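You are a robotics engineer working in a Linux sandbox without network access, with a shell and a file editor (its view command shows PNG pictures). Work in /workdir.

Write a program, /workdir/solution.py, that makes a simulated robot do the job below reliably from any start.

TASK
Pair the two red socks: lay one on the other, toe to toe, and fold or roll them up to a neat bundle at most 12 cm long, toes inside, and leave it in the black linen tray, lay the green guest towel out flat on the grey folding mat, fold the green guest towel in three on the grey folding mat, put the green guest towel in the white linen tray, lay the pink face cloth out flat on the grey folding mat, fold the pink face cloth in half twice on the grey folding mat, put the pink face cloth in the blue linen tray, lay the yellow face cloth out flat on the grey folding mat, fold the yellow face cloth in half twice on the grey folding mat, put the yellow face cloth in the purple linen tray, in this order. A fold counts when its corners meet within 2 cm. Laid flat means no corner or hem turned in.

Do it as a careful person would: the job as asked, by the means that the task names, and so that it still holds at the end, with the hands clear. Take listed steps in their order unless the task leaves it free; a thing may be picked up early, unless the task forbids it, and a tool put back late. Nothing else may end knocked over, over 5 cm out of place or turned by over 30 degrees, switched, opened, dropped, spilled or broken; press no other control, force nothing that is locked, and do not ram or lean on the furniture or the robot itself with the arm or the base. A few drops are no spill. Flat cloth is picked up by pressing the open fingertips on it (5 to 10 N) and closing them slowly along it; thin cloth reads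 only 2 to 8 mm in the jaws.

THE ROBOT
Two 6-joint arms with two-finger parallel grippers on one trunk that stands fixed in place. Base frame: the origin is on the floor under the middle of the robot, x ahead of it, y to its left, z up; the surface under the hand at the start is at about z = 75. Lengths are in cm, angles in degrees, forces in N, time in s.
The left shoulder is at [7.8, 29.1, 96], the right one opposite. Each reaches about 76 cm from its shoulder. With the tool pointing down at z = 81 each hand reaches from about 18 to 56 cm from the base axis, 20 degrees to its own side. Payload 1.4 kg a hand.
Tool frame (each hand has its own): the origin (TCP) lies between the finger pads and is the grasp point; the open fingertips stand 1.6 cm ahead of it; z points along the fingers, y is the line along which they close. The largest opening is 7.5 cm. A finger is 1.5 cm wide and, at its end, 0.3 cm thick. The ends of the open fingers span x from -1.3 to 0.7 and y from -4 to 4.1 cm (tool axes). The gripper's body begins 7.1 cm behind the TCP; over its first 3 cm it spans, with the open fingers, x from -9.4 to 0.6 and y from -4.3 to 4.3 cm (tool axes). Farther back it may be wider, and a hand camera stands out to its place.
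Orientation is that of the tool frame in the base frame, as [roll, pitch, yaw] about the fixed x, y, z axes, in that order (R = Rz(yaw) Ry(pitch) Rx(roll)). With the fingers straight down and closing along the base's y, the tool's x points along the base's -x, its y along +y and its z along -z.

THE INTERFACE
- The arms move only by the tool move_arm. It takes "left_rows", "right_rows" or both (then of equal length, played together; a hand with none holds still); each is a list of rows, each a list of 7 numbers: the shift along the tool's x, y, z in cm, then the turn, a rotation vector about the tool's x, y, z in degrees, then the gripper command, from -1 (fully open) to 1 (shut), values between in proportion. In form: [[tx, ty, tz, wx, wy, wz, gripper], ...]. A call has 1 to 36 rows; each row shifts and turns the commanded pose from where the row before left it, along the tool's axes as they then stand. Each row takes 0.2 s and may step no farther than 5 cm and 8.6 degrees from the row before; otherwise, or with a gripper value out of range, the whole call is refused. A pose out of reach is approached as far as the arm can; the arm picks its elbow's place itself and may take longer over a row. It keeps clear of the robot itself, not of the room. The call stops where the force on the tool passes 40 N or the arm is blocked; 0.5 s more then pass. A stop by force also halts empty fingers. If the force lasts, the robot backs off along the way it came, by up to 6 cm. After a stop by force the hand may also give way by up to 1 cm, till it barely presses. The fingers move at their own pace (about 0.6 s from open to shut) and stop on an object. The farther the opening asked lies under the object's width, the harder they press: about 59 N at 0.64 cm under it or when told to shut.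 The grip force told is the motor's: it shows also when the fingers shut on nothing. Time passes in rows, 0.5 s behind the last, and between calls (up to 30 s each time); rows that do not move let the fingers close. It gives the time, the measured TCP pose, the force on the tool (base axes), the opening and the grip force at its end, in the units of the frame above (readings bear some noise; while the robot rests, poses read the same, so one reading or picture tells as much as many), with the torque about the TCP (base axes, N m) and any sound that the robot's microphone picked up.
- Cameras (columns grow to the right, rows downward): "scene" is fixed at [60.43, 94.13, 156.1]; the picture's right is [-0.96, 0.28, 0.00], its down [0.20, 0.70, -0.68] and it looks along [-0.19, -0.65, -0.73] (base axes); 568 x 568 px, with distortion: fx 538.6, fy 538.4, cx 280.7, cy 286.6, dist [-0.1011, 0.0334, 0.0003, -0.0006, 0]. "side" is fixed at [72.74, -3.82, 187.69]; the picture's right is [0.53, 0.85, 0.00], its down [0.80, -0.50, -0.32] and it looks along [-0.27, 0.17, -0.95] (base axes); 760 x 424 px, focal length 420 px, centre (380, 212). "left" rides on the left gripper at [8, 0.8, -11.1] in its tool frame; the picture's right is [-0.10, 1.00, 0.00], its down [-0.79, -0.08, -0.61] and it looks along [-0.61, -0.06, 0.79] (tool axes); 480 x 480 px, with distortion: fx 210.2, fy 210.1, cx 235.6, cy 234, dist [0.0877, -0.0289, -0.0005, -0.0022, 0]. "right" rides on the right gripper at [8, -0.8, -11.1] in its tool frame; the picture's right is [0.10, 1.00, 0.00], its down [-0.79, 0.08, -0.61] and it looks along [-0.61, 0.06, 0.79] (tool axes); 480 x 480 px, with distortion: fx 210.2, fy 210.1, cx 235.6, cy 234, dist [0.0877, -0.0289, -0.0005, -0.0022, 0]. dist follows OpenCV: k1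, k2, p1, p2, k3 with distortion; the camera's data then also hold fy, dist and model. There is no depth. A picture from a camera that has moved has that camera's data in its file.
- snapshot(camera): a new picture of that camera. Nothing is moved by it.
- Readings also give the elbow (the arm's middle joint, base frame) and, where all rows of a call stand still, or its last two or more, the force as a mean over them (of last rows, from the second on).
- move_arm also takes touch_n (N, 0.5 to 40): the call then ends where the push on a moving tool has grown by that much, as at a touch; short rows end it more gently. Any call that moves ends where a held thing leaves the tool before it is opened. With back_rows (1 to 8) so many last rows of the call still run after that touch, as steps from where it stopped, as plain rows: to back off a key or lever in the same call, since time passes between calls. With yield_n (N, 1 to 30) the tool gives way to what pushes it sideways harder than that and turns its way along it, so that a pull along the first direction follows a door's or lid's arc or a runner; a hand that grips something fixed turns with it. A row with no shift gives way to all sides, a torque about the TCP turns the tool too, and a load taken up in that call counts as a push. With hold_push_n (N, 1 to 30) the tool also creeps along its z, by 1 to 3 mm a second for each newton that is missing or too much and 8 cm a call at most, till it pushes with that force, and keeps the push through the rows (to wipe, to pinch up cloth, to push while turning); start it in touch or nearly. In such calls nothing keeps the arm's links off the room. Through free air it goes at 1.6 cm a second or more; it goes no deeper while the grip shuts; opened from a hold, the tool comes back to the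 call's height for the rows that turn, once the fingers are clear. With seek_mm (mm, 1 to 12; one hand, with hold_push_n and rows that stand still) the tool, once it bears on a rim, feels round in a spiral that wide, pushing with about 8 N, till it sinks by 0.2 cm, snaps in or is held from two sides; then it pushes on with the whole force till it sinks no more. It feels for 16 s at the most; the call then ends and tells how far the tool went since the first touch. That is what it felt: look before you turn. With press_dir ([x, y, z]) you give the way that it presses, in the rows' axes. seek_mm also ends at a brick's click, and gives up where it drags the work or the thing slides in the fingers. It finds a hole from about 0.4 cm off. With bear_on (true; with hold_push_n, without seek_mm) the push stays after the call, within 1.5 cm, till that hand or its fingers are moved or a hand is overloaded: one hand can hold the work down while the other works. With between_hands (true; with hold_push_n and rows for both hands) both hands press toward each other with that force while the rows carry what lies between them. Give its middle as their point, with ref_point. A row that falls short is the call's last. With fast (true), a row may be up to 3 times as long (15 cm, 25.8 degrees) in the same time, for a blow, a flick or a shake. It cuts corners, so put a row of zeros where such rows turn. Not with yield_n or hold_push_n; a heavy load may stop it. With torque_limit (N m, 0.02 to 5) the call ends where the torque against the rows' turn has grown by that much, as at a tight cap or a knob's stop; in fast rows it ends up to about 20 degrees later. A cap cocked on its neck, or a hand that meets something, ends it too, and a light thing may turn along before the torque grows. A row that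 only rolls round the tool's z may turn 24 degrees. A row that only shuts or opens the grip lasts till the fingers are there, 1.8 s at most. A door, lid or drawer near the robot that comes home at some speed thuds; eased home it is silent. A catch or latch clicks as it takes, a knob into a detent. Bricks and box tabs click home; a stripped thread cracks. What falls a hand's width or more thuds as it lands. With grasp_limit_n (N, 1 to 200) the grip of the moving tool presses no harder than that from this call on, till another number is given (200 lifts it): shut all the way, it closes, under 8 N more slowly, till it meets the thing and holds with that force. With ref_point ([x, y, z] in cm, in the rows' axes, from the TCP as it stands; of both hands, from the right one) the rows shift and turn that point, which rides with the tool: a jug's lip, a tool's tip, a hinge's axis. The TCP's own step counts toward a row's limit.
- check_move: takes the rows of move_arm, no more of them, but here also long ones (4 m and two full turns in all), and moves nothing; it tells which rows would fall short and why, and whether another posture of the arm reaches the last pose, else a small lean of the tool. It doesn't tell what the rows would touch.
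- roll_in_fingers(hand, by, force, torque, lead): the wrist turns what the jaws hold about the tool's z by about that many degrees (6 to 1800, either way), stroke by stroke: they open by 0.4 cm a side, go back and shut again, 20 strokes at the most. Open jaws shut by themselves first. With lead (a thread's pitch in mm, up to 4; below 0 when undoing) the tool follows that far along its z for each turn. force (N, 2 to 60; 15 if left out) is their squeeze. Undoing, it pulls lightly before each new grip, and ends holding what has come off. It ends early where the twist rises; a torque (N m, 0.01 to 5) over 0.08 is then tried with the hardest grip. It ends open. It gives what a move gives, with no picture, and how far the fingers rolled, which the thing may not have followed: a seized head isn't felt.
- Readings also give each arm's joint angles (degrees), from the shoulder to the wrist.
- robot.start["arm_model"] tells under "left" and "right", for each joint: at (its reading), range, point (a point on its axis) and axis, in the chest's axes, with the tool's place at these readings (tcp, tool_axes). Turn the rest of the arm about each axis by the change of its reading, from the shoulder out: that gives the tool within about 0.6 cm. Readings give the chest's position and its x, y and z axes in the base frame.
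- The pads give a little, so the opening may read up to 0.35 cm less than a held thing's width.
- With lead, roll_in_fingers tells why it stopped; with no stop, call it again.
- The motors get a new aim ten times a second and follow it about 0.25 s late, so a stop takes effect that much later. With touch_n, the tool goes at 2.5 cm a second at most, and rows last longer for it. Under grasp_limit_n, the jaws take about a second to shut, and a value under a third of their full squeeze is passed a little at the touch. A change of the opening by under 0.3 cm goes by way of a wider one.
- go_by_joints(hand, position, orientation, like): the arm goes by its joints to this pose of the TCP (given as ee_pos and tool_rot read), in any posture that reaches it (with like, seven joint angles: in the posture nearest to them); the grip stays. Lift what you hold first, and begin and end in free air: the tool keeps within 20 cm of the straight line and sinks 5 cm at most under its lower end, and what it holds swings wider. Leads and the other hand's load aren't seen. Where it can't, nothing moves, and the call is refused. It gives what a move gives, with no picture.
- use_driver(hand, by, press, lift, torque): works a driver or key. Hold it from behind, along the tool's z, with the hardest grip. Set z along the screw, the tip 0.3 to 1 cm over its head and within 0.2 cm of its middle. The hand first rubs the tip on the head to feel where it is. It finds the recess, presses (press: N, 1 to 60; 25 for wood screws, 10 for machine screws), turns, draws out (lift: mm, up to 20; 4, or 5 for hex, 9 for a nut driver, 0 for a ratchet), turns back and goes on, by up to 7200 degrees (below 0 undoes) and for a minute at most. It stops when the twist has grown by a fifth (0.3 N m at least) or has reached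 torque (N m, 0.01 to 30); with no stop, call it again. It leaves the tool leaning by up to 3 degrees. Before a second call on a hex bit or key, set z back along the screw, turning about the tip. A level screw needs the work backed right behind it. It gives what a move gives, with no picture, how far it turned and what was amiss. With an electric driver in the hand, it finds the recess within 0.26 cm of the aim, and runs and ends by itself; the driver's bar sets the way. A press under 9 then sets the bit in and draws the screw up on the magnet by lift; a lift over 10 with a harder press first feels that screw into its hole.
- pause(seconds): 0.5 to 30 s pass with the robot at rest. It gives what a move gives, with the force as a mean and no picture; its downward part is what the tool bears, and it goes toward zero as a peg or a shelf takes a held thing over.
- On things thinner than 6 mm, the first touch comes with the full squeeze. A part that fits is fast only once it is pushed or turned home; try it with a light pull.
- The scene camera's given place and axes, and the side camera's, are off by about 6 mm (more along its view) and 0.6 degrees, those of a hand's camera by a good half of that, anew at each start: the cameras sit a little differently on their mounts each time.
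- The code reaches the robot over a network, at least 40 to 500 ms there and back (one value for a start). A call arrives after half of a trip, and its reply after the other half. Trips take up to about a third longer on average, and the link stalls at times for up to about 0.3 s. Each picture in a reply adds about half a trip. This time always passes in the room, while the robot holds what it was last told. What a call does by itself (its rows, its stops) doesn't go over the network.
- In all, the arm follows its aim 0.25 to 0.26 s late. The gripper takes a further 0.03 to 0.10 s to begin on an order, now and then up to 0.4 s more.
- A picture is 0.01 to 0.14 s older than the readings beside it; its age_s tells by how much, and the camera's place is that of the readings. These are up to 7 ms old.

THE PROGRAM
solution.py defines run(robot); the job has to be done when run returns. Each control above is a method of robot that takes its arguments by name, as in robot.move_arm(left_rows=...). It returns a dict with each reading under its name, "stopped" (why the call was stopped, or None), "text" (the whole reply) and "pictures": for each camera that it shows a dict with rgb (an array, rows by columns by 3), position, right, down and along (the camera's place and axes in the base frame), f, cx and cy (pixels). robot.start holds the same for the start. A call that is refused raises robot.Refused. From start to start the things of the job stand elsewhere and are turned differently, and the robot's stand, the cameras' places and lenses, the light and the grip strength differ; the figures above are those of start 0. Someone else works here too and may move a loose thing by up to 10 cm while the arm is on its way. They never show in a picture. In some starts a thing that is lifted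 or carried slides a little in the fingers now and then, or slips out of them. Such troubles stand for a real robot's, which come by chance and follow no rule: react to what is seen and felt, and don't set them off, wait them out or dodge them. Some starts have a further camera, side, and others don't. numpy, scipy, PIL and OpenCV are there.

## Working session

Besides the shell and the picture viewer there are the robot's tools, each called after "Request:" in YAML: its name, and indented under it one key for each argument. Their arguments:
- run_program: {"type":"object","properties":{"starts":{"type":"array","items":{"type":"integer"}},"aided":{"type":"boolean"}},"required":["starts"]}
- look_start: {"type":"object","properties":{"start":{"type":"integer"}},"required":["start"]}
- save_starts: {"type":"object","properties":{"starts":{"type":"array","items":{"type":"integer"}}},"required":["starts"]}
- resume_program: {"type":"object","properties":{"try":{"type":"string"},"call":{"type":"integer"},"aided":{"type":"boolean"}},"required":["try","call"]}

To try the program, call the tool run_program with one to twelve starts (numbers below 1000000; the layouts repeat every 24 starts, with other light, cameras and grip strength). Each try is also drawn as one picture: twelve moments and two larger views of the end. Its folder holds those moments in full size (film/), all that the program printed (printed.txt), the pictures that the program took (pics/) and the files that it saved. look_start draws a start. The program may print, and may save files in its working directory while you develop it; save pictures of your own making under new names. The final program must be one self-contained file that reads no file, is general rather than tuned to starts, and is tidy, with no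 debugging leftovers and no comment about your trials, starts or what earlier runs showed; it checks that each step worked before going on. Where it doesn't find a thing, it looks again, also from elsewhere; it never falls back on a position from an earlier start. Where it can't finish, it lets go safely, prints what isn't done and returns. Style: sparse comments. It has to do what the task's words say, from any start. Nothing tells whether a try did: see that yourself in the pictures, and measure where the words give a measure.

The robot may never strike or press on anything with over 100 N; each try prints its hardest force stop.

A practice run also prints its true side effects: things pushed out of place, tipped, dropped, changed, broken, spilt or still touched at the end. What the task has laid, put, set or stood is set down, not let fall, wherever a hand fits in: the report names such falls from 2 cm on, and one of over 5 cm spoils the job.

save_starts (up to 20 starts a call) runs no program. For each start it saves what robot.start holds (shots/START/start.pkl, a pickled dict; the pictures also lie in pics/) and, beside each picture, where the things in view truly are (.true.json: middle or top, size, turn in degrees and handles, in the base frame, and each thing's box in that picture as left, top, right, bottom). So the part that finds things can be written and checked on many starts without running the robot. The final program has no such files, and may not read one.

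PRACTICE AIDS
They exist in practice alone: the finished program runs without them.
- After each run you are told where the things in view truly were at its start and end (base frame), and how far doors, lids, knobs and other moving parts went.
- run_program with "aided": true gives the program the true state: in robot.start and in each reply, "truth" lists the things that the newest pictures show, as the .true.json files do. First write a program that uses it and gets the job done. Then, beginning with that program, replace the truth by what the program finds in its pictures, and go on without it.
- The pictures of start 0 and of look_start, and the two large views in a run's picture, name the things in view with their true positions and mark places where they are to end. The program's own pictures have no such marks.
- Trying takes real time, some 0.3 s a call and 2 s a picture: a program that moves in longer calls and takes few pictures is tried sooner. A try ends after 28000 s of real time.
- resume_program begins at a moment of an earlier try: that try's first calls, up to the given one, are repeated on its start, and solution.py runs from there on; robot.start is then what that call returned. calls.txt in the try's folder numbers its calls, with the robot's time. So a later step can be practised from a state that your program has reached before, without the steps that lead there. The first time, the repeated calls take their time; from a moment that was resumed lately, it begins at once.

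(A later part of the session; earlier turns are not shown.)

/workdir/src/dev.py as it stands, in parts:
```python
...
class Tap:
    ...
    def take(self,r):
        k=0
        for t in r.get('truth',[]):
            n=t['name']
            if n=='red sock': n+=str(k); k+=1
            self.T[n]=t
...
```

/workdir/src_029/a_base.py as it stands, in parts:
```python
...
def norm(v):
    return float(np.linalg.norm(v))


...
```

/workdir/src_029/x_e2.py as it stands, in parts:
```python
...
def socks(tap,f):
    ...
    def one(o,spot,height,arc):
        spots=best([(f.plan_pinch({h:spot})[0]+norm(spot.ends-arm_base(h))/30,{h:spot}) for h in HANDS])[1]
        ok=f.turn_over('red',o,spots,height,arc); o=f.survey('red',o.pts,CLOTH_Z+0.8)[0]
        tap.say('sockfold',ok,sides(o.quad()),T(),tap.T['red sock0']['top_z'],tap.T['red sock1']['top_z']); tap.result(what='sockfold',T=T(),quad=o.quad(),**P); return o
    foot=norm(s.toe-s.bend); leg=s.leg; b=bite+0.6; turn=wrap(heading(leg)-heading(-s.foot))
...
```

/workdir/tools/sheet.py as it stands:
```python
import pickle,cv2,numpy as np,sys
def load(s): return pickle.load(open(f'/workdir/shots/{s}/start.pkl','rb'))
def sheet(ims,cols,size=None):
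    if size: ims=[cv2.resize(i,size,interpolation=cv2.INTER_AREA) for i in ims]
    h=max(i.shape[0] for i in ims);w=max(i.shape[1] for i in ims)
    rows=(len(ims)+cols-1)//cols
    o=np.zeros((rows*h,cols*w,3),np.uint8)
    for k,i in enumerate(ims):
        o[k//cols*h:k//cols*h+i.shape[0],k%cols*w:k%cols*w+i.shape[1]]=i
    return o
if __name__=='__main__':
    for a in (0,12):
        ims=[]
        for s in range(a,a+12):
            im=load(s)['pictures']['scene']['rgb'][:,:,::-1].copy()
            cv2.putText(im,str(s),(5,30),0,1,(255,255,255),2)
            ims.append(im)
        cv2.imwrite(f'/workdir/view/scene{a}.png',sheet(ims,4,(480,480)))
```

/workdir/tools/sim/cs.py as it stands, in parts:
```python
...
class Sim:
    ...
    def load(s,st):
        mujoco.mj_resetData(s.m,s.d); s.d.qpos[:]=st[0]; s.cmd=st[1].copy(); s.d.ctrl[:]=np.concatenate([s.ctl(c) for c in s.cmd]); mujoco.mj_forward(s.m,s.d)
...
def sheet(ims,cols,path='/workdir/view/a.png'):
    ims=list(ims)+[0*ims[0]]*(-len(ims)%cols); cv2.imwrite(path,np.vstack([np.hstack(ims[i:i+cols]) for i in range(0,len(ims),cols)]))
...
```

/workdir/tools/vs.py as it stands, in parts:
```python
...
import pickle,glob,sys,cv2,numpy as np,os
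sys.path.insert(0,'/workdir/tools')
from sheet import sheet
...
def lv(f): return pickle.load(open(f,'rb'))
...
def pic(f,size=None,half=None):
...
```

View /workdir/view/a.png

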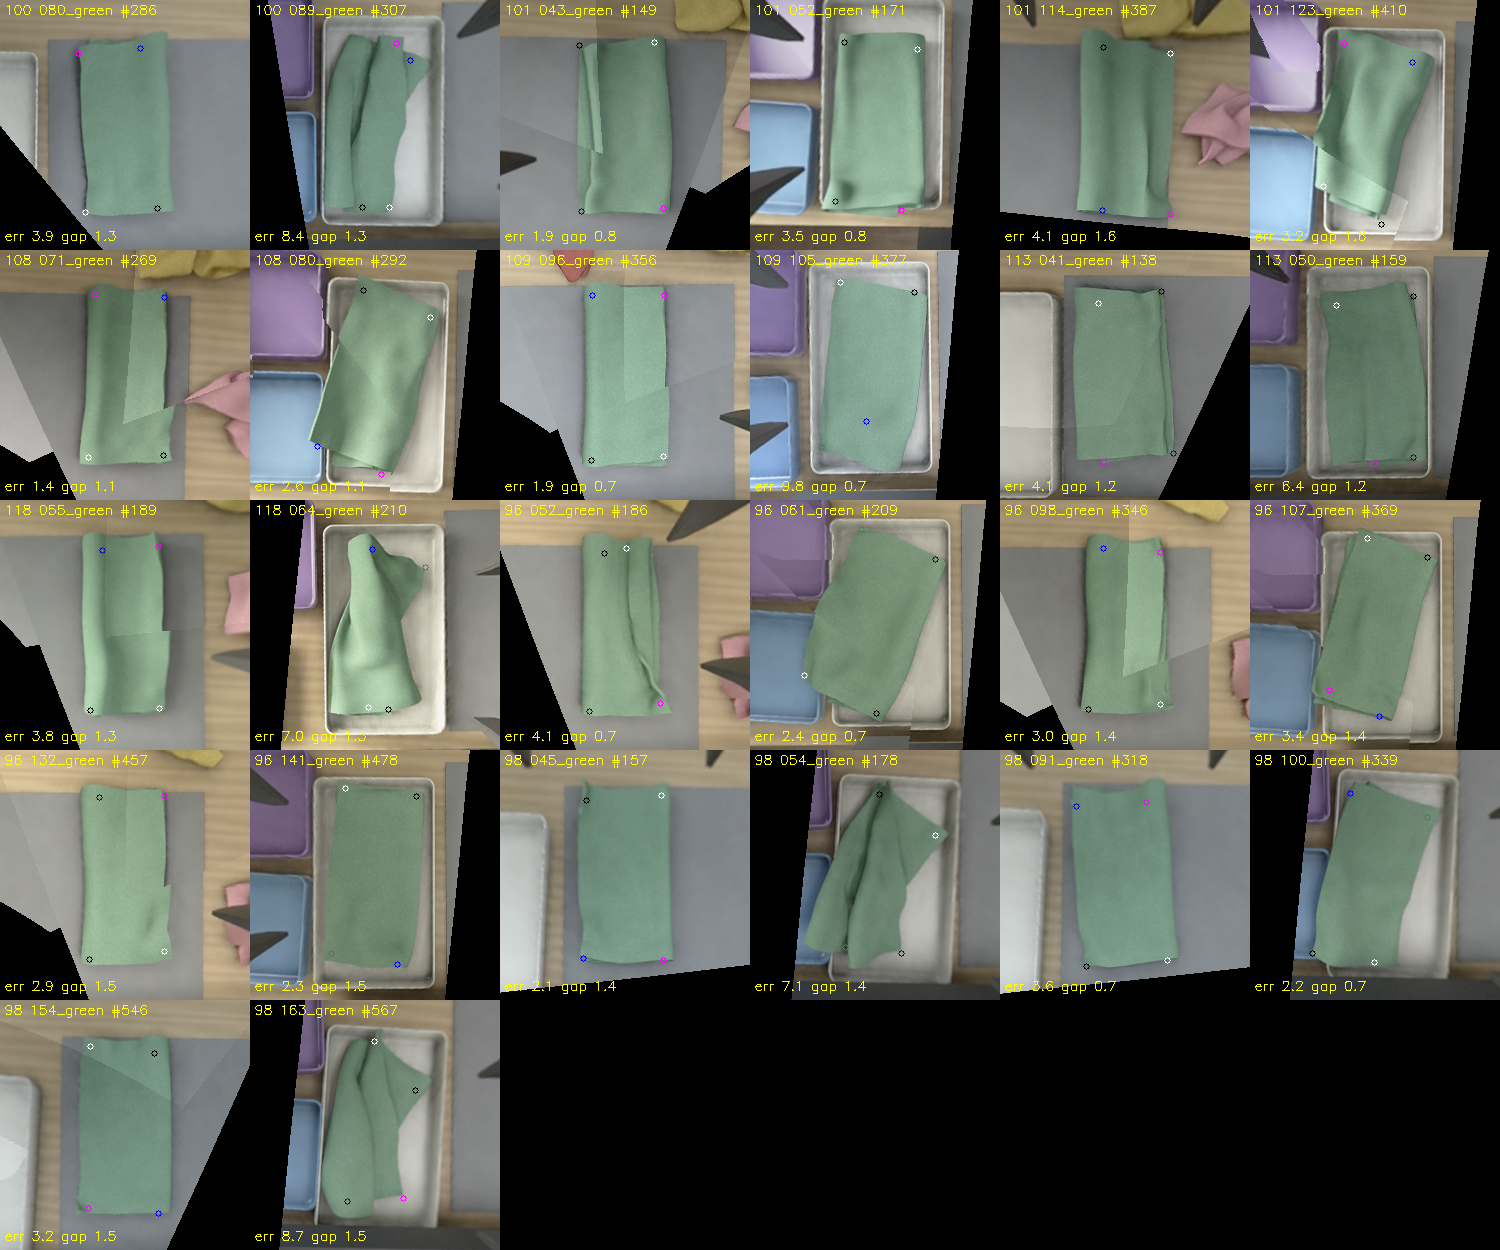

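```bash
cd /workdir; cat > /tmp/hang.py <<'E'
import json,glob,numpy as np,sys,pickle,os
from scipy.spatial.transform import Rotation
np.set_printoptions(precision=1,suppress=True,linewidth=240,floatmode='fixed',sign=' ')
for f in sorted(glob.glob('runs/%s_start*/res.jsonl'%sys.argv[1])):
    R=[json.loads(l) for l in open(f)]; L=[]; g=open(os.path.dirname(f)+'/log.pkl','rb')
    while True:
        try: L.append(pickle.load(g)[2])
        except EOFError: break
    for i,r in enumerate(R):
        if r['what']=='stowed' and 'green' in r['name']:
            T={x['tag']:x for x in R[max(0,i-8):i] if x['what']=='track'}; out='%3d'%r['no']
            for tag in ('shut','hang','laid'):
                x=T[tag]; n=x['n']-1
                while 'left_tool_rot' not in L[n]: n-=1
                M=Rotation.from_euler('xyz',L[n]['left_tool_rot'],degrees=True).as_matrix(); C=np.array(x['C'])-x['tip']; o=np.argsort(np.linalg.norm(C,axis=1))
                out+=' |%s tip %s z %s y %s tail %s'%(tag[0],np.array(x['tip']).round().astype(int),(M[:2,2]*57).round().astype(int),int(np.degrees(np.arctan2(M[1,1],M[0,1]))),C[o[2:]].mean(0))
            print(out)
E
python3 /tmp/hang.py 030; cat tools/feas4.py | head -40
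```

```text
100 |s tip [ 45   2  77] z [-13 -43] y 18 tail [-21.0   0.5  -0.1] |h tip [  18   23  103] z [ 17 -17] y 11 tail [  0.3  -0.1 -21.8] |l tip [ 40  24  77] z [-18  -2] y 9 tail [-21.2   0.3  -1.2]
101 |s tip [ 46  10  77] z [-20 -22] y -165 tail [-21.9   1.3  -0.9] |h tip [  19   46  103] z [ 15   5] y -176 tail [  0.0   5.5 -24.6] |l tip [ 42  48  77] z [-13  -4] y -176 tail [-23.6   3.1   1.3]
101 |s tip [ 29   2  77] z [ 19  24] y 3 tail [21.0 -2.1 -0.6] |h tip [  20   49  105] z [  8  14] y 174 tail [ -1.5   7.9 -19.6] |l tip [ 43  48  77] z [-13  -1] y 176 tail [-20.2   5.7  -0.4]
108 |s tip [ 30   0  77] z [ 26  20] y 9 tail [20.7 -1.0  0.8] |h tip [  20   43  103] z [ 15   6] y 179 tail [ -1.3   6.6 -20.3] |l tip [ 43  43  77] z [-20  -3] y -179 tail [-20.3   6.3   1.6]
109 |s tip [28 -2 77] z [ 20  25] y 7 tail [21.6 -0.9  0.6] |h tip [  19   33  104] z [ 22  15] y 178 tail [ -2.3   4.7 -22.7] |l tip [ 43  34  77] z [-20   0] y -178 tail [-20.1   4.3   0.0]
113 |s tip [ 44 -15  77] z [ 3 -3] y 147 tail [-20.7  -3.4  -1.2] |h tip [  19    5  103] z [ 3 -3] y 147 tail [  1.0  -4.2 -23.4] |l tip [ 41   3  77] z [ 3 -3] y 147 tail [-21.2  -3.7  -1.1]
118 |s tip [45 -1 77] z [-14 -41] y 0 tail [-21.4  -0.7   1.1] |h tip [  17   41  104] z [ 19  13] y -10 tail [  0.7  -0.3 -21.1] |l tip [ 40  40  77] z [-17   0] y -7 tail [-20.7  -0.0  -0.6]
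 96 |s tip [30 -2 77] z [ 20  17] y 4 tail [ 20.6   1.1   0.2] |h tip [  19   40  104] z [ 16  14] y 173 tail [ -1.4   8.5 -21.8] |l tip [ 42  39  77] z [-19  -2] y 175 tail [-20.7   8.2   0.1]
 96 |s tip [31 -1 78] z [ 25  25] y 5 tail [19.8 -0.9  0.6] |h tip [  19   39  103] z [ 16  14] y 174 tail [ -1.1   1.3 -18.3] |l tip [ 41  39  77] z [-20  -2] y 177 tail [-19.0   4.9   1.8]
 96 |s tip [30 -2 77] z [ 20  18] y 7 tail [20.7 -1.0  0.6] |h tip [  19   38  104] z [ 16  14] y 175 tail [ -0.7   4.6 -21.1] |l tip [ 42  39  77] z [-20  -2] y 178 tail [-21.4   2.1   0.1]
 98 |s tip [45 -6 76] z [-13 -41] y 2 tail [-21.6  -0.3   0.2] |h tip [  15   16  103] z [  8 -17] y -8 tail [  1.0  -0.9 -19.4] |l tip [ 38  14  77] z [-19   0] y -10 tail [-19.0   2.8  -1.0]
 98 |s tip [44 -6 76] z [-12 -39] y 5 tail [-22.0  -0.9   0.2] |h tip [  15   15  104] z [  7 -17] y -7 tail [  1.2   4.1 -22.4] |l tip [ 38  14  77] z [-19   0] y -8 tail [-21.4   7.0  -0.0]
 98 |s tip [44 -8 77] z [-11 -42] y 5 tail [-21.3   1.4   0.8] |h tip [  14   14  103] z [  8 -16] y -4 tail [  2.3  -1.9 -18.5] |l tip [ 36  14  77] z [-19  -1] y -5 tail [-18.0   0.8  -1.3]
import pickle,sys,json,numpy as np
G={}; exec(''.join(open(f'/workdir/src/{n}.py').read()+'\n' for n in 'a_base b_view c_world d_rig e_see f_hands g_cloth h_fold i_socks j_job'.split()),G); globals().update(G)
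TN={'black':'linen sock','white':'linen towel','blue':'linen pink','purple':'linen yellow'}
P={}
class R:
    start=pickle.load(open('/workdir/shots/0/start.pkl','rb'))
    def vary(self,n,*a): return P.get(n,a[0])
    def __getattr__(s,n): return lambda *a,**k: None
def setup(no):
    f=Valet(R()); T={}
    for c in ('scene','left','right','side'):
        try: d=json.load(open(f'/workdir/shots/{no}/pics/000_{c}.true.json'))
        except Exception: continue
        for t in next(v for v in d.values() if isinstance(v,list)): T.setdefault(t['name'],t)
    f.world.x[:2]=T['grey folding mat']['top'][:2]
    for c,n in TN.items():
        f.trays[c].centre=np.array(T[n]['top'][:2]); f.trays[c].yaw=T[n]['yaw']+90
    return f,T
def lean(g): return round(math.degrees(math.acos(min(1,-g.axes[2,2]))))
if __name__=='__main__':
  for no in (17,2,3,21,4,8,1,13,0,12,5,19):
    f,T=setup(no); b=f.berth(20.5,24.5); q=rectangle(b[:2]+(10.5,0),0,(24.5,24.5))
    k=side_facing(q,vec(1,0)); c1,g1,cr=f.plan_fold(q,k,np.roll(q,-k,0)[:1:-1])
    x0=q[:,0].min(); h=rectangle(vec(x0+6.2,b[1]),0,(12.4,24.5)); c2,g2,sp=f.plan_narrow_fold(h,vec(0,-1),cr)
    qq=rectangle(vec(x0+6.2,b[1]+6.1),0,(12.4,12.4)); corner=qq[corner_facing(qq,vec(-1,1))]
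    out=[]
    for t in ('blue','purple'):
        c,g,way,hang=f.plan_stow(qq,[(corner,unit(corner-qq.mean(0)),5.0)],4,f.trays[t])
        out+=['%s %.1f'%(t,c)]+([(hh,lean(x),round(x.out),round(x.spot.turn)) for hh,x in g.items()] if g else [])
    print(no,f.world.x[1],'berth',np.round(b[:2]-f.world.x[:2],1),'f1 %.1f f2 %.1f'%(c1,c2),list(g2),*out)
```

```bash
cd /workdir; GAM=1 python3 - <<'E'
import sys,os; sys.path.insert(0,'/workdir/tools')
from vs import *
import json
ims=[]
for f in sorted(glob.glob('/workdir/runs/030_start*/res.jsonl')):
    R=[json.loads(l) for l in open(f)]
    for i,r in enumerate(R):
        if r['what']=='sockstowed':
            t=[x for x in R[:i] if x['what']=='sockfold'][-2:]; p=[x for x in R[:i] if x['what']=='pinch'][-1]
            for x in t+[r]:
                d=lv(glob.glob(os.path.dirname(f)+'/v/%03d_*'%x['k'])[0]); s=[v for k,v in d['T'].items() if k.startswith('red sock')]
                im=pic(glob.glob(os.path.dirname(f)+'/v/%03d_*'%x['k'])[0],250,11); cv2.putText(im,'%.1f gap %.1f %s'%(x['length'],p['gap'],[round(q['top_z']-75.3,1) for q in s]),(4,240),0,0.45,(0,255,255),1); ims.append(im)
print(s)
cv2.imwrite('/workdir/view/a.png',sheet(ims,6))
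E
```

```text
[{'name': 'red sock', 'centre': [65.2, 17.4, 77.1], 'corners': [[59.4, 20.3, 77.9], [61.9, 13.9, 75.9], [69.0, 14.5, 77.0], [69.5, 20.3, 77.3]], 'top_z': 79.7, 'own_corners': [[64.2, 16.5, 76.9], [60.7, 20.8, 77.7], [64.5, 21.4, 75.6], [64.3, 16.6, 75.5]], 'lies_open': 0.35, 'neck': [61.5, 14.5, 75.8]}, {'name': 'red sock', 'centre': [65.2, 17.0, 77.0], 'corners': [[60.2, 19.5, 77.4], [63.1, 13.1, 76.3], [68.6, 14.2, 76.3], [68.5, 20.0, 76.8]], 'top_z': 79.2, 'own_corners': [[62.4, 17.6, 75.9], [60.2, 19.5, 77.4], [63.9, 21.2, 75.9], [63.0, 16.0, 75.5]], 'lies_open': 0.3, 'neck': [63.9, 14.5, 75.9]}]
```

View /workdir/view/a.png

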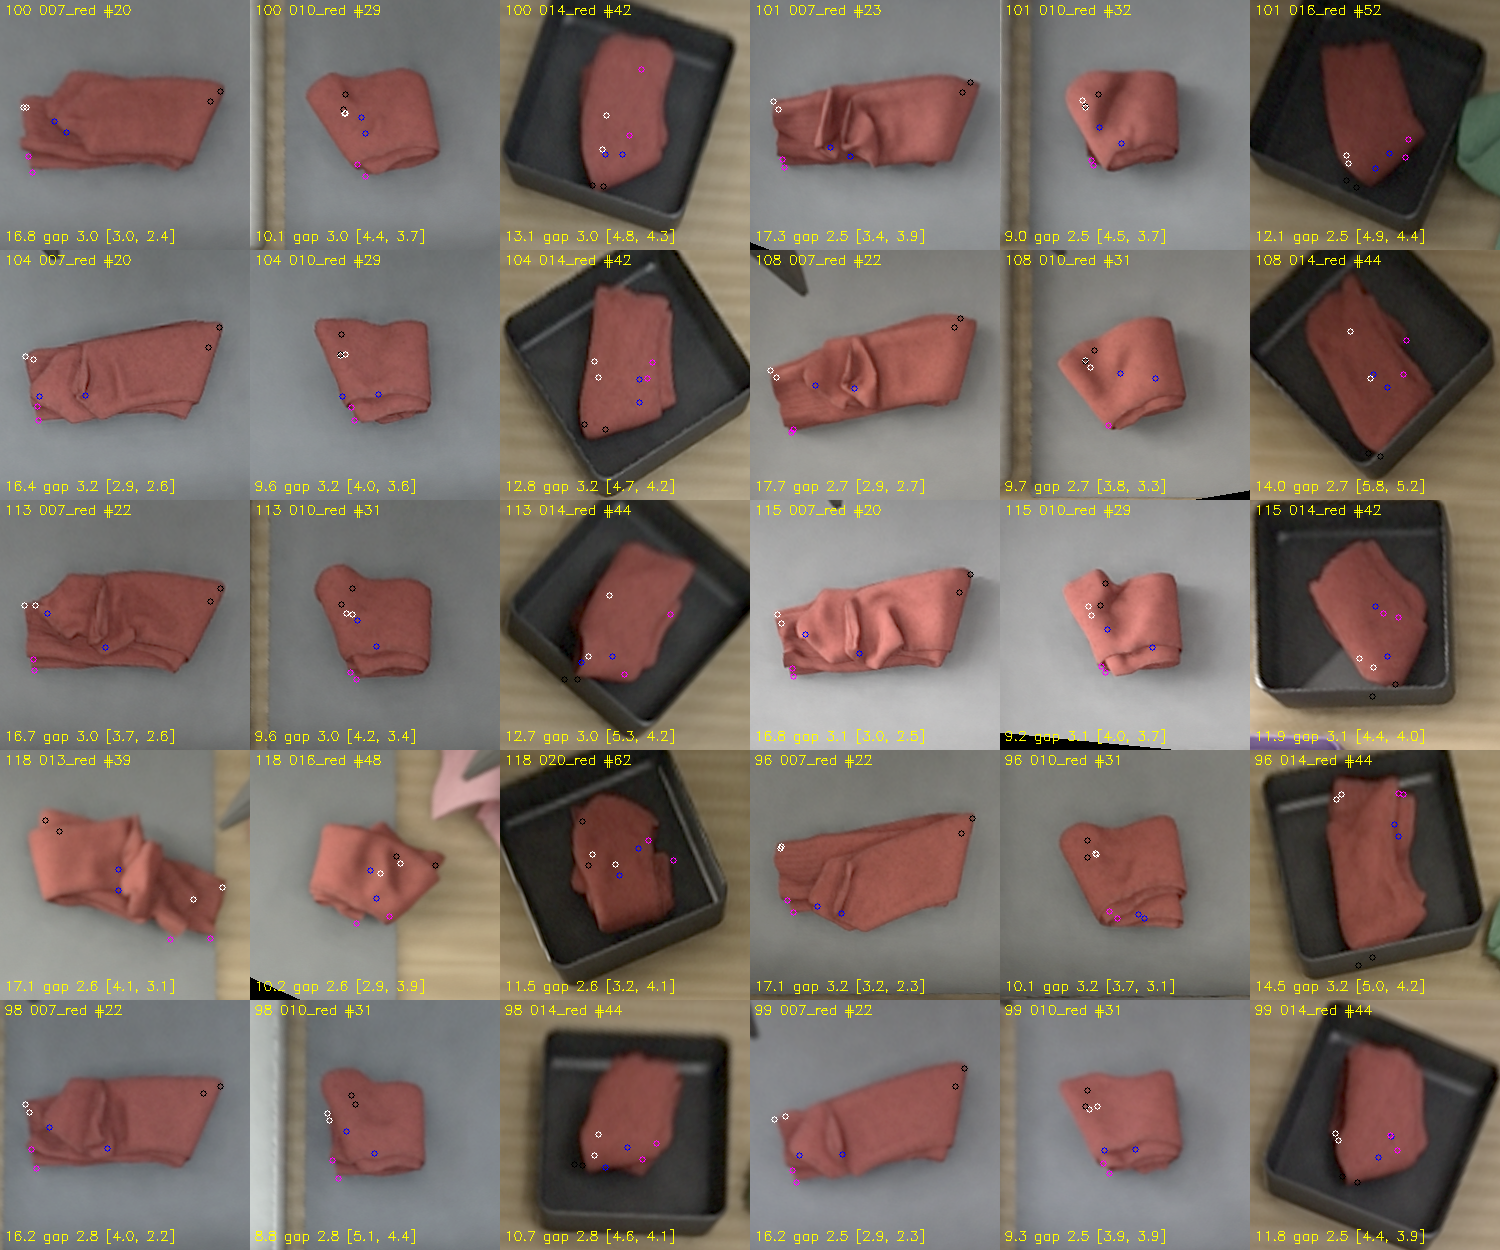

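```bash
cd /workdir; wc -l src/*.py; cat src/a_base.py src/b_view.py src/c_world.py
```

```text
   159 src/a_base.py
   123 src/b_view.py
   109 src/c_world.py
   228 src/d_rig.py
   121 src/dev.py
   227 src/e_see.py
   300 src/f_hands.py
   178 src/g_cloth.py
   254 src/h_fold.py
   152 src/i_socks.py
    19 src/j_job.py
    19 src/x_base.py
    11 src/x_dev.py
    70 src/x_e1.py
   100 src/x_e2.py
    31 src/x_map.py
    30 src/x_map2.py
    83 src/x_prim.py
    19 src/x_res.py
     1 src/x_states.py
    10 src/x_t.py
  2244 total
import functools
import itertools
import math
import re

import cv2
import numpy as np
from scipy import ndimage, spatial
from scipy.spatial.transform import Rotation

HANDS = ("left", "right")
SIDE = {"left": 1.0, "right": -1.0}
UP = np.array([0.0, 0.0, 1.0])
OPEN, SHUT = -1.0, 1.0


class Failed(Exception):
    """The job can't be finished."""


class Upset(Exception):
    """The piece didn't come out as it should and has to be begun again."""


# ---------------------------------------------------------------- geometry

def vec(*a):
    return np.array(a, float)


def norm(v):
    return float(np.linalg.norm(v))


def unit(v):
    return np.asarray(v, float) / (norm(v) + 1e-12)


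def at(xy, z):
    return vec(xy[0], xy[1], z)


def perp(v):
    return vec(-v[1], v[0])


def heading(v):
    return math.degrees(math.atan2(v[1], v[0]))


def toward(deg):
    return vec(math.cos(math.radians(deg)), math.sin(math.radians(deg)))


def wrap(deg, period=360.0):
    return (deg + period / 2) % period - period / 2


def rot(rotvec_deg):
    return cv2.Rodrigues(np.radians(np.asarray(rotvec_deg, float)))[0]


def rotvec(R):
    return np.degrees(Rotation.from_matrix(R).as_rotvec())


def tool_frame(yaw, lean=0.0):
    """Fingers down, camera looking along `yaw`; `lean` swings the fingers that way."""
    angles = np.stack(np.broadcast_arrays(yaw, -np.asarray(lean)), -1)
    return Rotation.from_euler("ZY", angles, degrees=True).as_matrix() * [-1, 1, -1]


def tipped(way, deg):
    """The turn that swings fingers that point down by `deg` toward the level direction `way`."""
    return Rotation.from_rotvec(raised(np.asarray(way)[..., ::-1] * [deg, -deg], 0.0), degrees=True).as_matrix()


def raised(pts, z):
    pts = np.asarray(pts, float)
    return np.concatenate([pts[..., :2], np.full(pts.shape[:-1] + (1,), z)], -1)


def rectangle(centre, yaw, size):
    u, v = toward(yaw) * size[0] / 2, toward(yaw + 90) * size[1] / 2
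    return np.array([u + v, v - u, -u - v, u - v]) + centre


# ---------------------------------------------------------------- arm

SHOULDER_Z, UPPER, FORE, WRIST, FINGER, CRANK, TIP = 96.0, 26.4, (24.5, 6.0), 7.4, 16.63, 4.4, 1.6
LIMITS = np.array([[-145, 170], [-85, 115], [31, 172], [-85, 85], [5, 175], [-114, 114]], float)
PLATE = vec(15.4, 41.5, 85.5)  # how far the robot's base plate reaches in x, y and z

# the hand as balls in tool axes: place, radius toward the robot's body, radius toward the other arm, lowest height
HAND_BALLS = np.array([(x, s * y, *rest) for x, y, *rest in (
    (0, 2.5, 0.5, 2.7, 1.7, 70), (-1, 3.5, -4, 4.0, 2.0, 77.3),
    (-1.8, 3.5, -8.6, 3.3, 1.7, 79.5), (-7, 3.5, -8.6, 4.7, 1.7, 79.5)) for s in (1, -1)]
    + [(-4.4, 0, -13, 4.2, 3.5, 81), (3, 0, -12, 2.4, 2.0, 79.5), (8, 0, -11.5, 2.9, 2.2, 79.7)])
LINK_RADII = (5.0, 4.8, 5.9, 3.8, 4.0, 5.0, 7.2, 5.2, 5.8, 4.8)
OUTER_RADII, RADII = np.r_[HAND_BALLS[:, 3], LINK_RADII], np.r_[HAND_BALLS[:, 4], LINK_RADII]


def arm_base(hand):
    return vec(6.0, 30.0 * SIDE[hand])


def forward(hand, q):
    """TCP, tool axes and the centres of the arm's balls, for one set of joint angles or many."""
    s, j = SIDE[hand], np.radians(q).T[..., None]
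    az, lift, pitch = -s * j[0], j[1] + j[2] - math.pi / 2, j[1] + j[2] + j[3] - math.pi / 2
    out = np.concatenate([np.cos(az), np.sin(az), 0 * az], -1)
    shoulder = at(arm_base(hand), SHOULDER_Z) + 2 * out
    elbow = shoulder + UPPER * (np.sin(j[1]) * out + np.cos(j[1]) * UP)
    wrist = elbow + np.cos(lift) * (FORE[0] * out + FORE[1] * UP) + np.sin(lift) * (FORE[1] * out - FORE[0] * UP)
    centre = wrist + WRIST * (np.cos(pitch) * out - np.sin(pitch) * UP)
    R = (Rotation.from_euler("ZYZ", np.concatenate([az, pitch, s * (j[4] - math.pi / 2)], -1))
         * Rotation.from_euler("XY", np.concatenate([-s * j[5], 0 * az + math.pi / 2], -1))).as_matrix()
    p = centre + R @ vec(CRANK, 0, FINGER)
    links = ([centre, centre + 4.5 * (np.sin(pitch) * out + np.cos(pitch) * UP)]
             + [wrist + t * (elbow - wrist) for t in (0, 0.25, 0.5, 0.75, 1)]
             + [shoulder + t * (elbow - shoulder) for t in (0.75, 0.25, 0.5)])
    return p, R, np.concatenate([p[..., None, :] + HAND_BALLS[:, :3] @ R.swapaxes(-1, -2), np.stack(links, -2)], -2)


def inverse(hand, p, R):
    """Joint angles with the elbow up, for one pose or many; beyond the arm's length the elbow overstretches."""
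    s, fore = SIDE[hand], math.hypot(*FORE)
    (yx, yy, yz), (zx, zy, zz) = R[..., 1].T, R[..., 2].T
    cx, cy, cz = (p - FINGER * R[..., 2] - CRANK * R[..., 0] - at(arm_base(hand), SHOULDER_Z)).T
    az = np.arctan2(cy, cx)
    ca, sa = np.cos(az), np.sin(az)
    pitch, swing = np.arctan2(-zz, zx * ca + zy * sa), np.arcsin(0.999999 * (zy * ca - zx * sa))
    cp, sp = np.cos(pitch), np.sin(pitch)
    r, h = np.hypot(cx, cy) - 2.0 - WRIST * cp, cz + WRIST * sp
    far = np.hypot(r, h)
    d = np.minimum(np.maximum(far, 2.0), UPPER + fore - 1e-3)
    q2 = np.arctan2(r, h) - np.arccos((UPPER ** 2 + d * d - fore ** 2) / (2 * UPPER * d))
    q3 = np.arccos((d * d - UPPER ** 2 - fore ** 2) / (2 * UPPER * fore)) + math.atan2(FORE[1], FORE[0])
    out = yx * ca + yy * sa
    roll = np.arctan2(out * sp + yz * cp, (yy * ca - yx * sa) * np.cos(swing) - (out * cp - yz * sp) * np.sin(swing))
    return np.degrees([-s * az, q2, q3 - 0.1 * (far - d), pitch - q2 - q3 + math.pi / 2,
                       math.pi / 2 + s * swing, -s * roll]).T


def body_gap(hand, pts):
    """Room left between the hand and the robot's plate, its mast or the upper arm."""
    own = pts[:, :len(HAND_BALLS)]
    over = np.abs(own) - PLATE
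    gaps = [np.linalg.norm(np.maximum(over, 0), axis=-1) + np.minimum(over.max(-1), 0),
            np.linalg.norm(own[..., :2], axis=-1) - 5.0,
            np.linalg.norm(own - pts[:, -1:], axis=-1) - 4.5,
            np.linalg.norm(own - at(arm_base(hand), SHOULDER_Z - 2), axis=-1) - 6.0]
    return (np.min(gaps, 0) - HAND_BALLS[:, 3]).min(1)


def arm_gaps(a, b):
    """Room between the arms, for every pose of one with every pose of the other."""
    d = spatial.distance.cdist(a.reshape(-1, 3), b.reshape(-1, 3)).reshape(len(a), len(RADII), len(b), len(RADII))
    return ((d - RADII[:, None, None]).min(1) - RADII).min(-1)
# ---------------------------------------------------------------- pictures

TABLE_Z, MAT_Z, RIM_Z = 75.0, 75.3, 78.0
MAT_SIZE = (34.0, 43.0)

# log(R/G), log(B/G) against the grey of the mat
TINTS = {"grey": (0.0, 0.0), "wood": (0.17, -0.30), "red": (0.85, -0.10), "green": (-0.36, -0.30),
         "pink": (0.43, 0.05), "yellow": (0.17, -0.76), "blue": (-0.28, 0.27), "purple": (0.21, 0.43)}
TINT_NAMES = list(TINTS)
TINT_TABLE = np.array(list(TINTS.values()), np.float32)
CLOTH_COLOURS = ("red", "green", "pink", "yellow")
# how well a log brightness, taken against the mat's, suits each kind of grey
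GREYS = {"black": ((-0.45, -0.1), (1, -1)), "white": ((-1.0, -0.4, 0.0, 0.4), (-1, 0, 0.3, 1)),
         "grey": ((-0.7, -0.4, 0.25, 0.5), (-0.6, 1, 1, -0.6))}

# outlines of the two open fingers about their tips, in the left camera's picture
FINGER_OUTLINES = (((-23.6, 33.6), (-7.6, 10.8), (0, 0), (3.6, 4.8), (5, 17), (4.8, 40)),
                   ((-0.8, 37.6), (-2.8, 7.6), (0, 0), (7.2, 7.6), (17, 23.6), (33, 36)))
FINGERTIPS = np.array([[0.75, -3.92, 1.6], [0.75, 3.92, 1.6]])


def sample(img, uv, outside=0.0):
    uv = np.asarray(uv, np.float32)
    flat = uv if uv.ndim == 3 else uv.reshape(1, -1, 2)
    out = cv2.remap(img, flat, None, cv2.INTER_LINEAR, borderValue=(outside,) * 4)
    return out.reshape(uv.shape[:-1] + img.shape[2:])


def nearest_tint(ch):
    d = ((ch[..., None, :2] - TINT_TABLE) ** 2).sum(-1)
    return d.argmin(-1), np.sqrt(d.min(-1))


class View:
    """A picture with its camera; R's columns are the picture's right, down and along."""

    def __init__(self, name, pic):
        self.name, self.rgb = name, np.ascontiguousarray(pic["rgb"])
        self.pos = np.array(pic["position"], float)
        u, _, vt = np.linalg.svd(np.array([pic["right"], pic["down"], pic["along"]], float).T)
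        self.R = u @ vt
        self.K = np.array([[pic["f"], 0, pic["cx"]], [0, pic.get("fy", pic["f"]), pic["cy"]], [0, 0, 1]], float)
        self.dist = np.array(pic.get("dist", np.zeros(5)), float)
        a = np.log(cv2.GaussianBlur(self.rgb.astype(np.float32), (0, 0), 0.7) + 4)
        self.ch = np.dstack([a[..., 0] - a[..., 1], a[..., 2] - a[..., 1], a[..., 1]])
        self.free = np.ones(self.rgb.shape[:2], np.float32)

    def project(self, pts):
        c = (np.asarray(pts, float) - self.pos) @ self.R
        depth = np.maximum(c[..., 2], 1e-3)
        x, y = c[..., 0] / depth, c[..., 1] / depth
        r2 = x * x + y * y
        k1, k2, p1, p2, k3 = self.dist
        f = 1 + r2 * (k1 + r2 * (k2 + r2 * k3))
        u = self.K[0, 0] * (x * f + 2 * p1 * x * y + p2 * (r2 + 2 * x * x)) + self.K[0, 2]
        v = self.K[1, 1] * (y * f + p1 * (r2 + 2 * y * y) + 2 * p2 * x * y) + self.K[1, 2]
        return np.where((r2 < 2.6)[..., None], np.stack([u, v], -1), -1e4)

    def ideal(self, uv):
        n = cv2.undistortPoints(np.asarray(uv, float).reshape(-1, 1, 2), self.K, self.dist).reshape(-1, 2)
        return np.c_[n, np.ones(len(n))]

    def on_plane(self, uv, z):
        d = self.ideal(uv) @ self.R.T
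        return self.pos + d * ((z - self.pos[2]) / np.minimum(d[:, 2], -1e-3))[:, None]

    def balance(self, cast, places, first=False):
        """Takes colour cast and exposure out, judged by the mat and the wood around it; returns them."""
        uv = self.project(places)
        s = sample(self.ch, uv)[sample(self.free, uv) > 0.99]
        s = s[s[:, 2] > 3.5]
        if first and len(s):
            shifts = np.mgrid[-0.3:0.31:0.03, -0.45:0.46:0.03].reshape(2, -1).T
            shares = [(spatial.distance.cdist(cast[:2] + shifts + tint, s[:, :2]) < 0.06).mean(1) for tint in TINT_TABLE[:2]]
            cast = cast + at(shifts[(np.sqrt(shares).sum(0) - 0.5 * np.linalg.norm(shifts, axis=1)).argmax()], 0)
        for reach in (0.2, 0.12, 0.08):
            kind, off = nearest_tint(s - cast)
            good = (kind < 2) & (off < reach)
            if good.sum() > 30:
                cast = np.median(s[good] - np.c_[TINT_TABLE[kind[good]], 0.15 * kind[good]], 0)
        self.ch -= cast
        return cast

    def fingertips(self, guesses):
        """Where the open fingers' tips stand in a hand's picture."""
        img, found = np.log(cv2.GaussianBlur(self.rgb.astype(np.float32), (0, 0), 0.7) + 8), []
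        outlines = np.array(FINGER_OUTLINES, float)
        if self.name == "right":
            outlines = outlines[::-1, ::-1] * [-1, 1]
        shifts = np.mgrid[-14:14.1:0.5, -12:12.1:0.5].reshape(2, -1).T
        for guess, outline in zip(guesses, outlines):
            score = np.zeros(len(shifts))
            for a, b in zip(outline, outline[1:]):
                out = -perp(unit(b - a)) * 1.8
                pts = guess + shifts[:, None] + np.linspace(a, b, 6)[1:-1]
                step = np.linalg.norm(sample(img, pts + out) - sample(img, pts - out), axis=-1)
                score += np.minimum(step, 0.9).sum(1)
            found.append(guess + shifts[score.argmax()])
        return np.array(found)

    def mat_edges(self, corners, reach):
        """Rows (side, ideal ray) where grey turns to wood within `reach` pixels of the mat's outline."""
        found, steps = [], np.arange(-reach - 6, reach + 7.0)
        for k in range(4):
            a, b = corners[k], corners[(k + 1) % 4]
            pts, along = np.linspace(a, b, 34)[2:-2], unit(b - a)
            uv = self.project(pts)
            t = self.project(pts + 0.1 * along) - uv
            n = np.c_[-t[:, 1], t[:, 0]] / (np.linalg.norm(t, axis=1)[:, None] + 1e-9)
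            n *= np.sign(((self.project(pts - 0.1 * at(perp(along), 0)) - uv) * n).sum(1))[:, None]
            grid = uv[:, None] + steps[None, :, None] * n[:, None]
            s, free = sample(self.ch, grid), sample(self.free, grid) > 0.99
            w, off = (s[..., 0] * 0.17 - s[..., 1] * 0.3) / 0.119, np.abs(s[..., 0] * 0.3 + s[..., 1] * 0.17) / 0.345
            grey = free & (np.abs(w) < 0.4) & (off < 0.08) & (np.abs(s[..., 2] + 0.15) < 0.7)
            wood = free & (w > 0.55) & (w < 1.6) & (off < 0.1) & (s[..., 2] > -1.0)
            hit = (w[:, 6:-6] < 0.5) & (w[:, 7:-5] >= 0.5) & wood[:, 8:-4] & wood[:, 9:-3]
            for j in range(5):
                hit &= grey[:, j:j - 12]
            for i in np.flatnonzero(hit.any(1)):
                j = 6 + min(np.flatnonzero(hit[i]), key=lambda j: abs(steps[j + 6]))
                found.append([k, *(uv[i] + n[i] * (steps[j] + (0.5 - w[i, j]) / (w[i, j + 1] - w[i, j])))])
        found = np.array(found).reshape(-1, 3)
        return np.c_[found[:, 0], self.ideal(found[:, 1:])] if len(found) else np.zeros((0, 4))
# ---------------------------------------------------------------- calibration

PLAIN_CAST = vec(0.0, 0.0, 4.4)


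class World:
    """Running estimate of the mat's place and of how joints and cameras differ from their readings."""

    SLOT = {"left": 3, "right": 18, "scene": 33, "side": 39}

    def __init__(self):
        arm = [1, 1, 1, 3, 2.5, 2.5] + [0.8, 1.2, 0.8] + [0.3] * 3 + [0.35] * 3
        fixed = [0.6] * 3 + [0.5] * 3
        self.x = np.zeros(45)
        self.info = np.diag(1 / np.array([4, 4, 4] + arm * 2 + fixed * 2, float) ** 2)
        self.cast, self.fixed = {}, set()

    def mat(self, x=None, shrink=0.0):
        x = self.x if x is None else x
        return rectangle(x[:2], x[2], np.array(MAT_SIZE) - 2 * shrink)

    def bias(self, hand, q, x=None):
        x = (self.x if x is None else x)[self.SLOT[hand]:]
        j = np.radians(q).T
        a, b, c = j[1], j[1] + j[2] - math.radians(104), j[1] + j[2] + j[3] - math.pi / 2
        load = [0.8 * np.sin(a) + 0.5 * np.cos(b) - 0.6, np.cos(b) + 0.3 * np.cos(c) - 0.9, np.cos(c)]
        d = np.zeros_like(q) + x[:6]
        d[..., 1:4] += x[6:9] * np.array(load).T
        return d

    def true_pose(self, hand, read, x=None):
        q = inverse(hand, *read)
        return forward(hand, q + self.bias(hand, q, x))[:2]

    def read_joints(self, hand, p, R):
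        q = inverse(hand, p, R)
        return q - self.bias(hand, q - self.bias(hand, q))

    def camera(self, name, given, read, x):
        """True place and axes of a camera; x may end in six numbers for this picture's own error."""
        i = self.SLOT[name]
        if name not in HANDS:
            return given[0] + x[i:i + 3], rot(x[i + 3:i + 6]) @ given[1]
        p, R = self.true_pose(name, read, x)
        if len(x) > 45:
            p, R = p + x[45:48], rot(x[48:51]) @ R
        return (p + R @ (read[1].T @ (given[0] - read[0]) + x[i + 9:i + 12]),
                R @ rot(x[i + 12:i + 15]) @ read[1].T @ given[1])

    def place(self, view, read=None, tips=False, own=True):
        """Puts the picture's camera where it truly is, and learns from it."""
        name, given = view.name, (view.pos, view.R)
        view.pos, view.R = self.camera(name, given, read, self.x)
        spread = (np.mgrid[-16:32:1.5, -30:30:1.5].reshape(2, -1).T @ rot([0, 0, self.x[2]])[:2, :2].T) + self.x[:2]
        first = name not in self.cast
        self.cast[name] = view.balance(self.cast.get(name, self.cast.get("scene", PLAIN_CAST)), raised(spread, MAT_Z), first)
        if name in self.fixed:
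            return view
        seen = None
        if tips:
            guess = (FINGERTIPS @ read[1].T + read[0] - given[0]) @ given[1] @ view.R.T + view.pos
            seen = view.ideal(view.fingertips(view.project(guess)))[:, :2]
        own_info = np.diag(1 / np.array([0.25] * 3 + [0.45] * 3) ** 2)
        prior, x0 = np.block([[self.info, np.zeros((45, 6))], [np.zeros((6, 45)), own_info]]), np.r_[self.x, np.zeros(6)]
        i = self.SLOT[name]
        used = [0, 1, 2] + (list(range(i, i + 15)) + list(range(45, 51)) if name in HANDS else list(range(i, i + 6)))
        f, x = view.K[0, 0], x0.copy()

        def misfit(x, edges):
            pos, R = self.camera(name, given, read, x)
            c = raised(self.mat(x), MAT_Z) - pos
            n = (np.cross(c, np.roll(c, -1, 0)) @ R)[edges[:, 0].astype(int)]
            r = f * (n * edges[:, 1:]).sum(1) / np.linalg.norm(n[:, :2], axis=1) / 1.5
            if seen is None:
                return r
            mount = x[i + 9:i + 15]
            c = (FINGERTIPS - read[1].T @ (given[0] - read[0]) - mount[:3]) @ rot(mount[3:]) @ read[1].T @ given[1]
            return np.r_[r, f * (c[:, :2] / c[:, 2:] - seen).ravel() / 1.2]

        H = prior
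        for reach, scales in ((38 if first else 14, (20, 6, 2)), (5, (1, 1))):
            edges = view.mat_edges(raised(self.mat(x), MAT_Z), reach)
            if len(edges) < 8:
                break
            for scale in scales:
                r = misfit(x, edges)
                J = np.zeros((len(r), 51))
                for k in used:
                    J[:, k] = (misfit(x + 1e-3 * np.eye(51)[k], edges) - r) / 1e-3
                w = 1 / (1 + (r / scale) ** 2)
                H = prior + J.T @ (J * w[:, None])
                x = x - np.linalg.solve(H, J.T @ (w * r) + prior @ (x - x0))
            view.pos, view.R = self.camera(name, given, read, x)
        view.edges = np.bincount(edges[:, 0].astype(int), minlength=4)
        self.x = x[:45]
        self.info = H[:45, :45] - H[:45, 45:] @ np.linalg.solve(H[45:, 45:], H[45:, :45])
        view.pos, view.R = self.camera(name, given, read, x if own else self.x)
        if name not in HANDS and (view.edges > 6).sum() >= 3:
            self.fixed.add(name)
        return view

    def find_mat(self, views):
        """First guess at the mat: the grey rectangle that has wood around it."""
        for view in views:
            view.balance(PLAIN_CAST, raised(np.mgrid[20:70:2, -45:45:2].reshape(2, -1).T, MAT_Z), True)
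        patch = Patch(views, "grey", vec(40, 0), 70, MAT_Z, 0.5)
        score, place, yaw = patch.fit_rectangle(MAT_SIZE, range(-20, 21, 2), 0.4)
        self.x[:3] = *place, yaw
        return score
```

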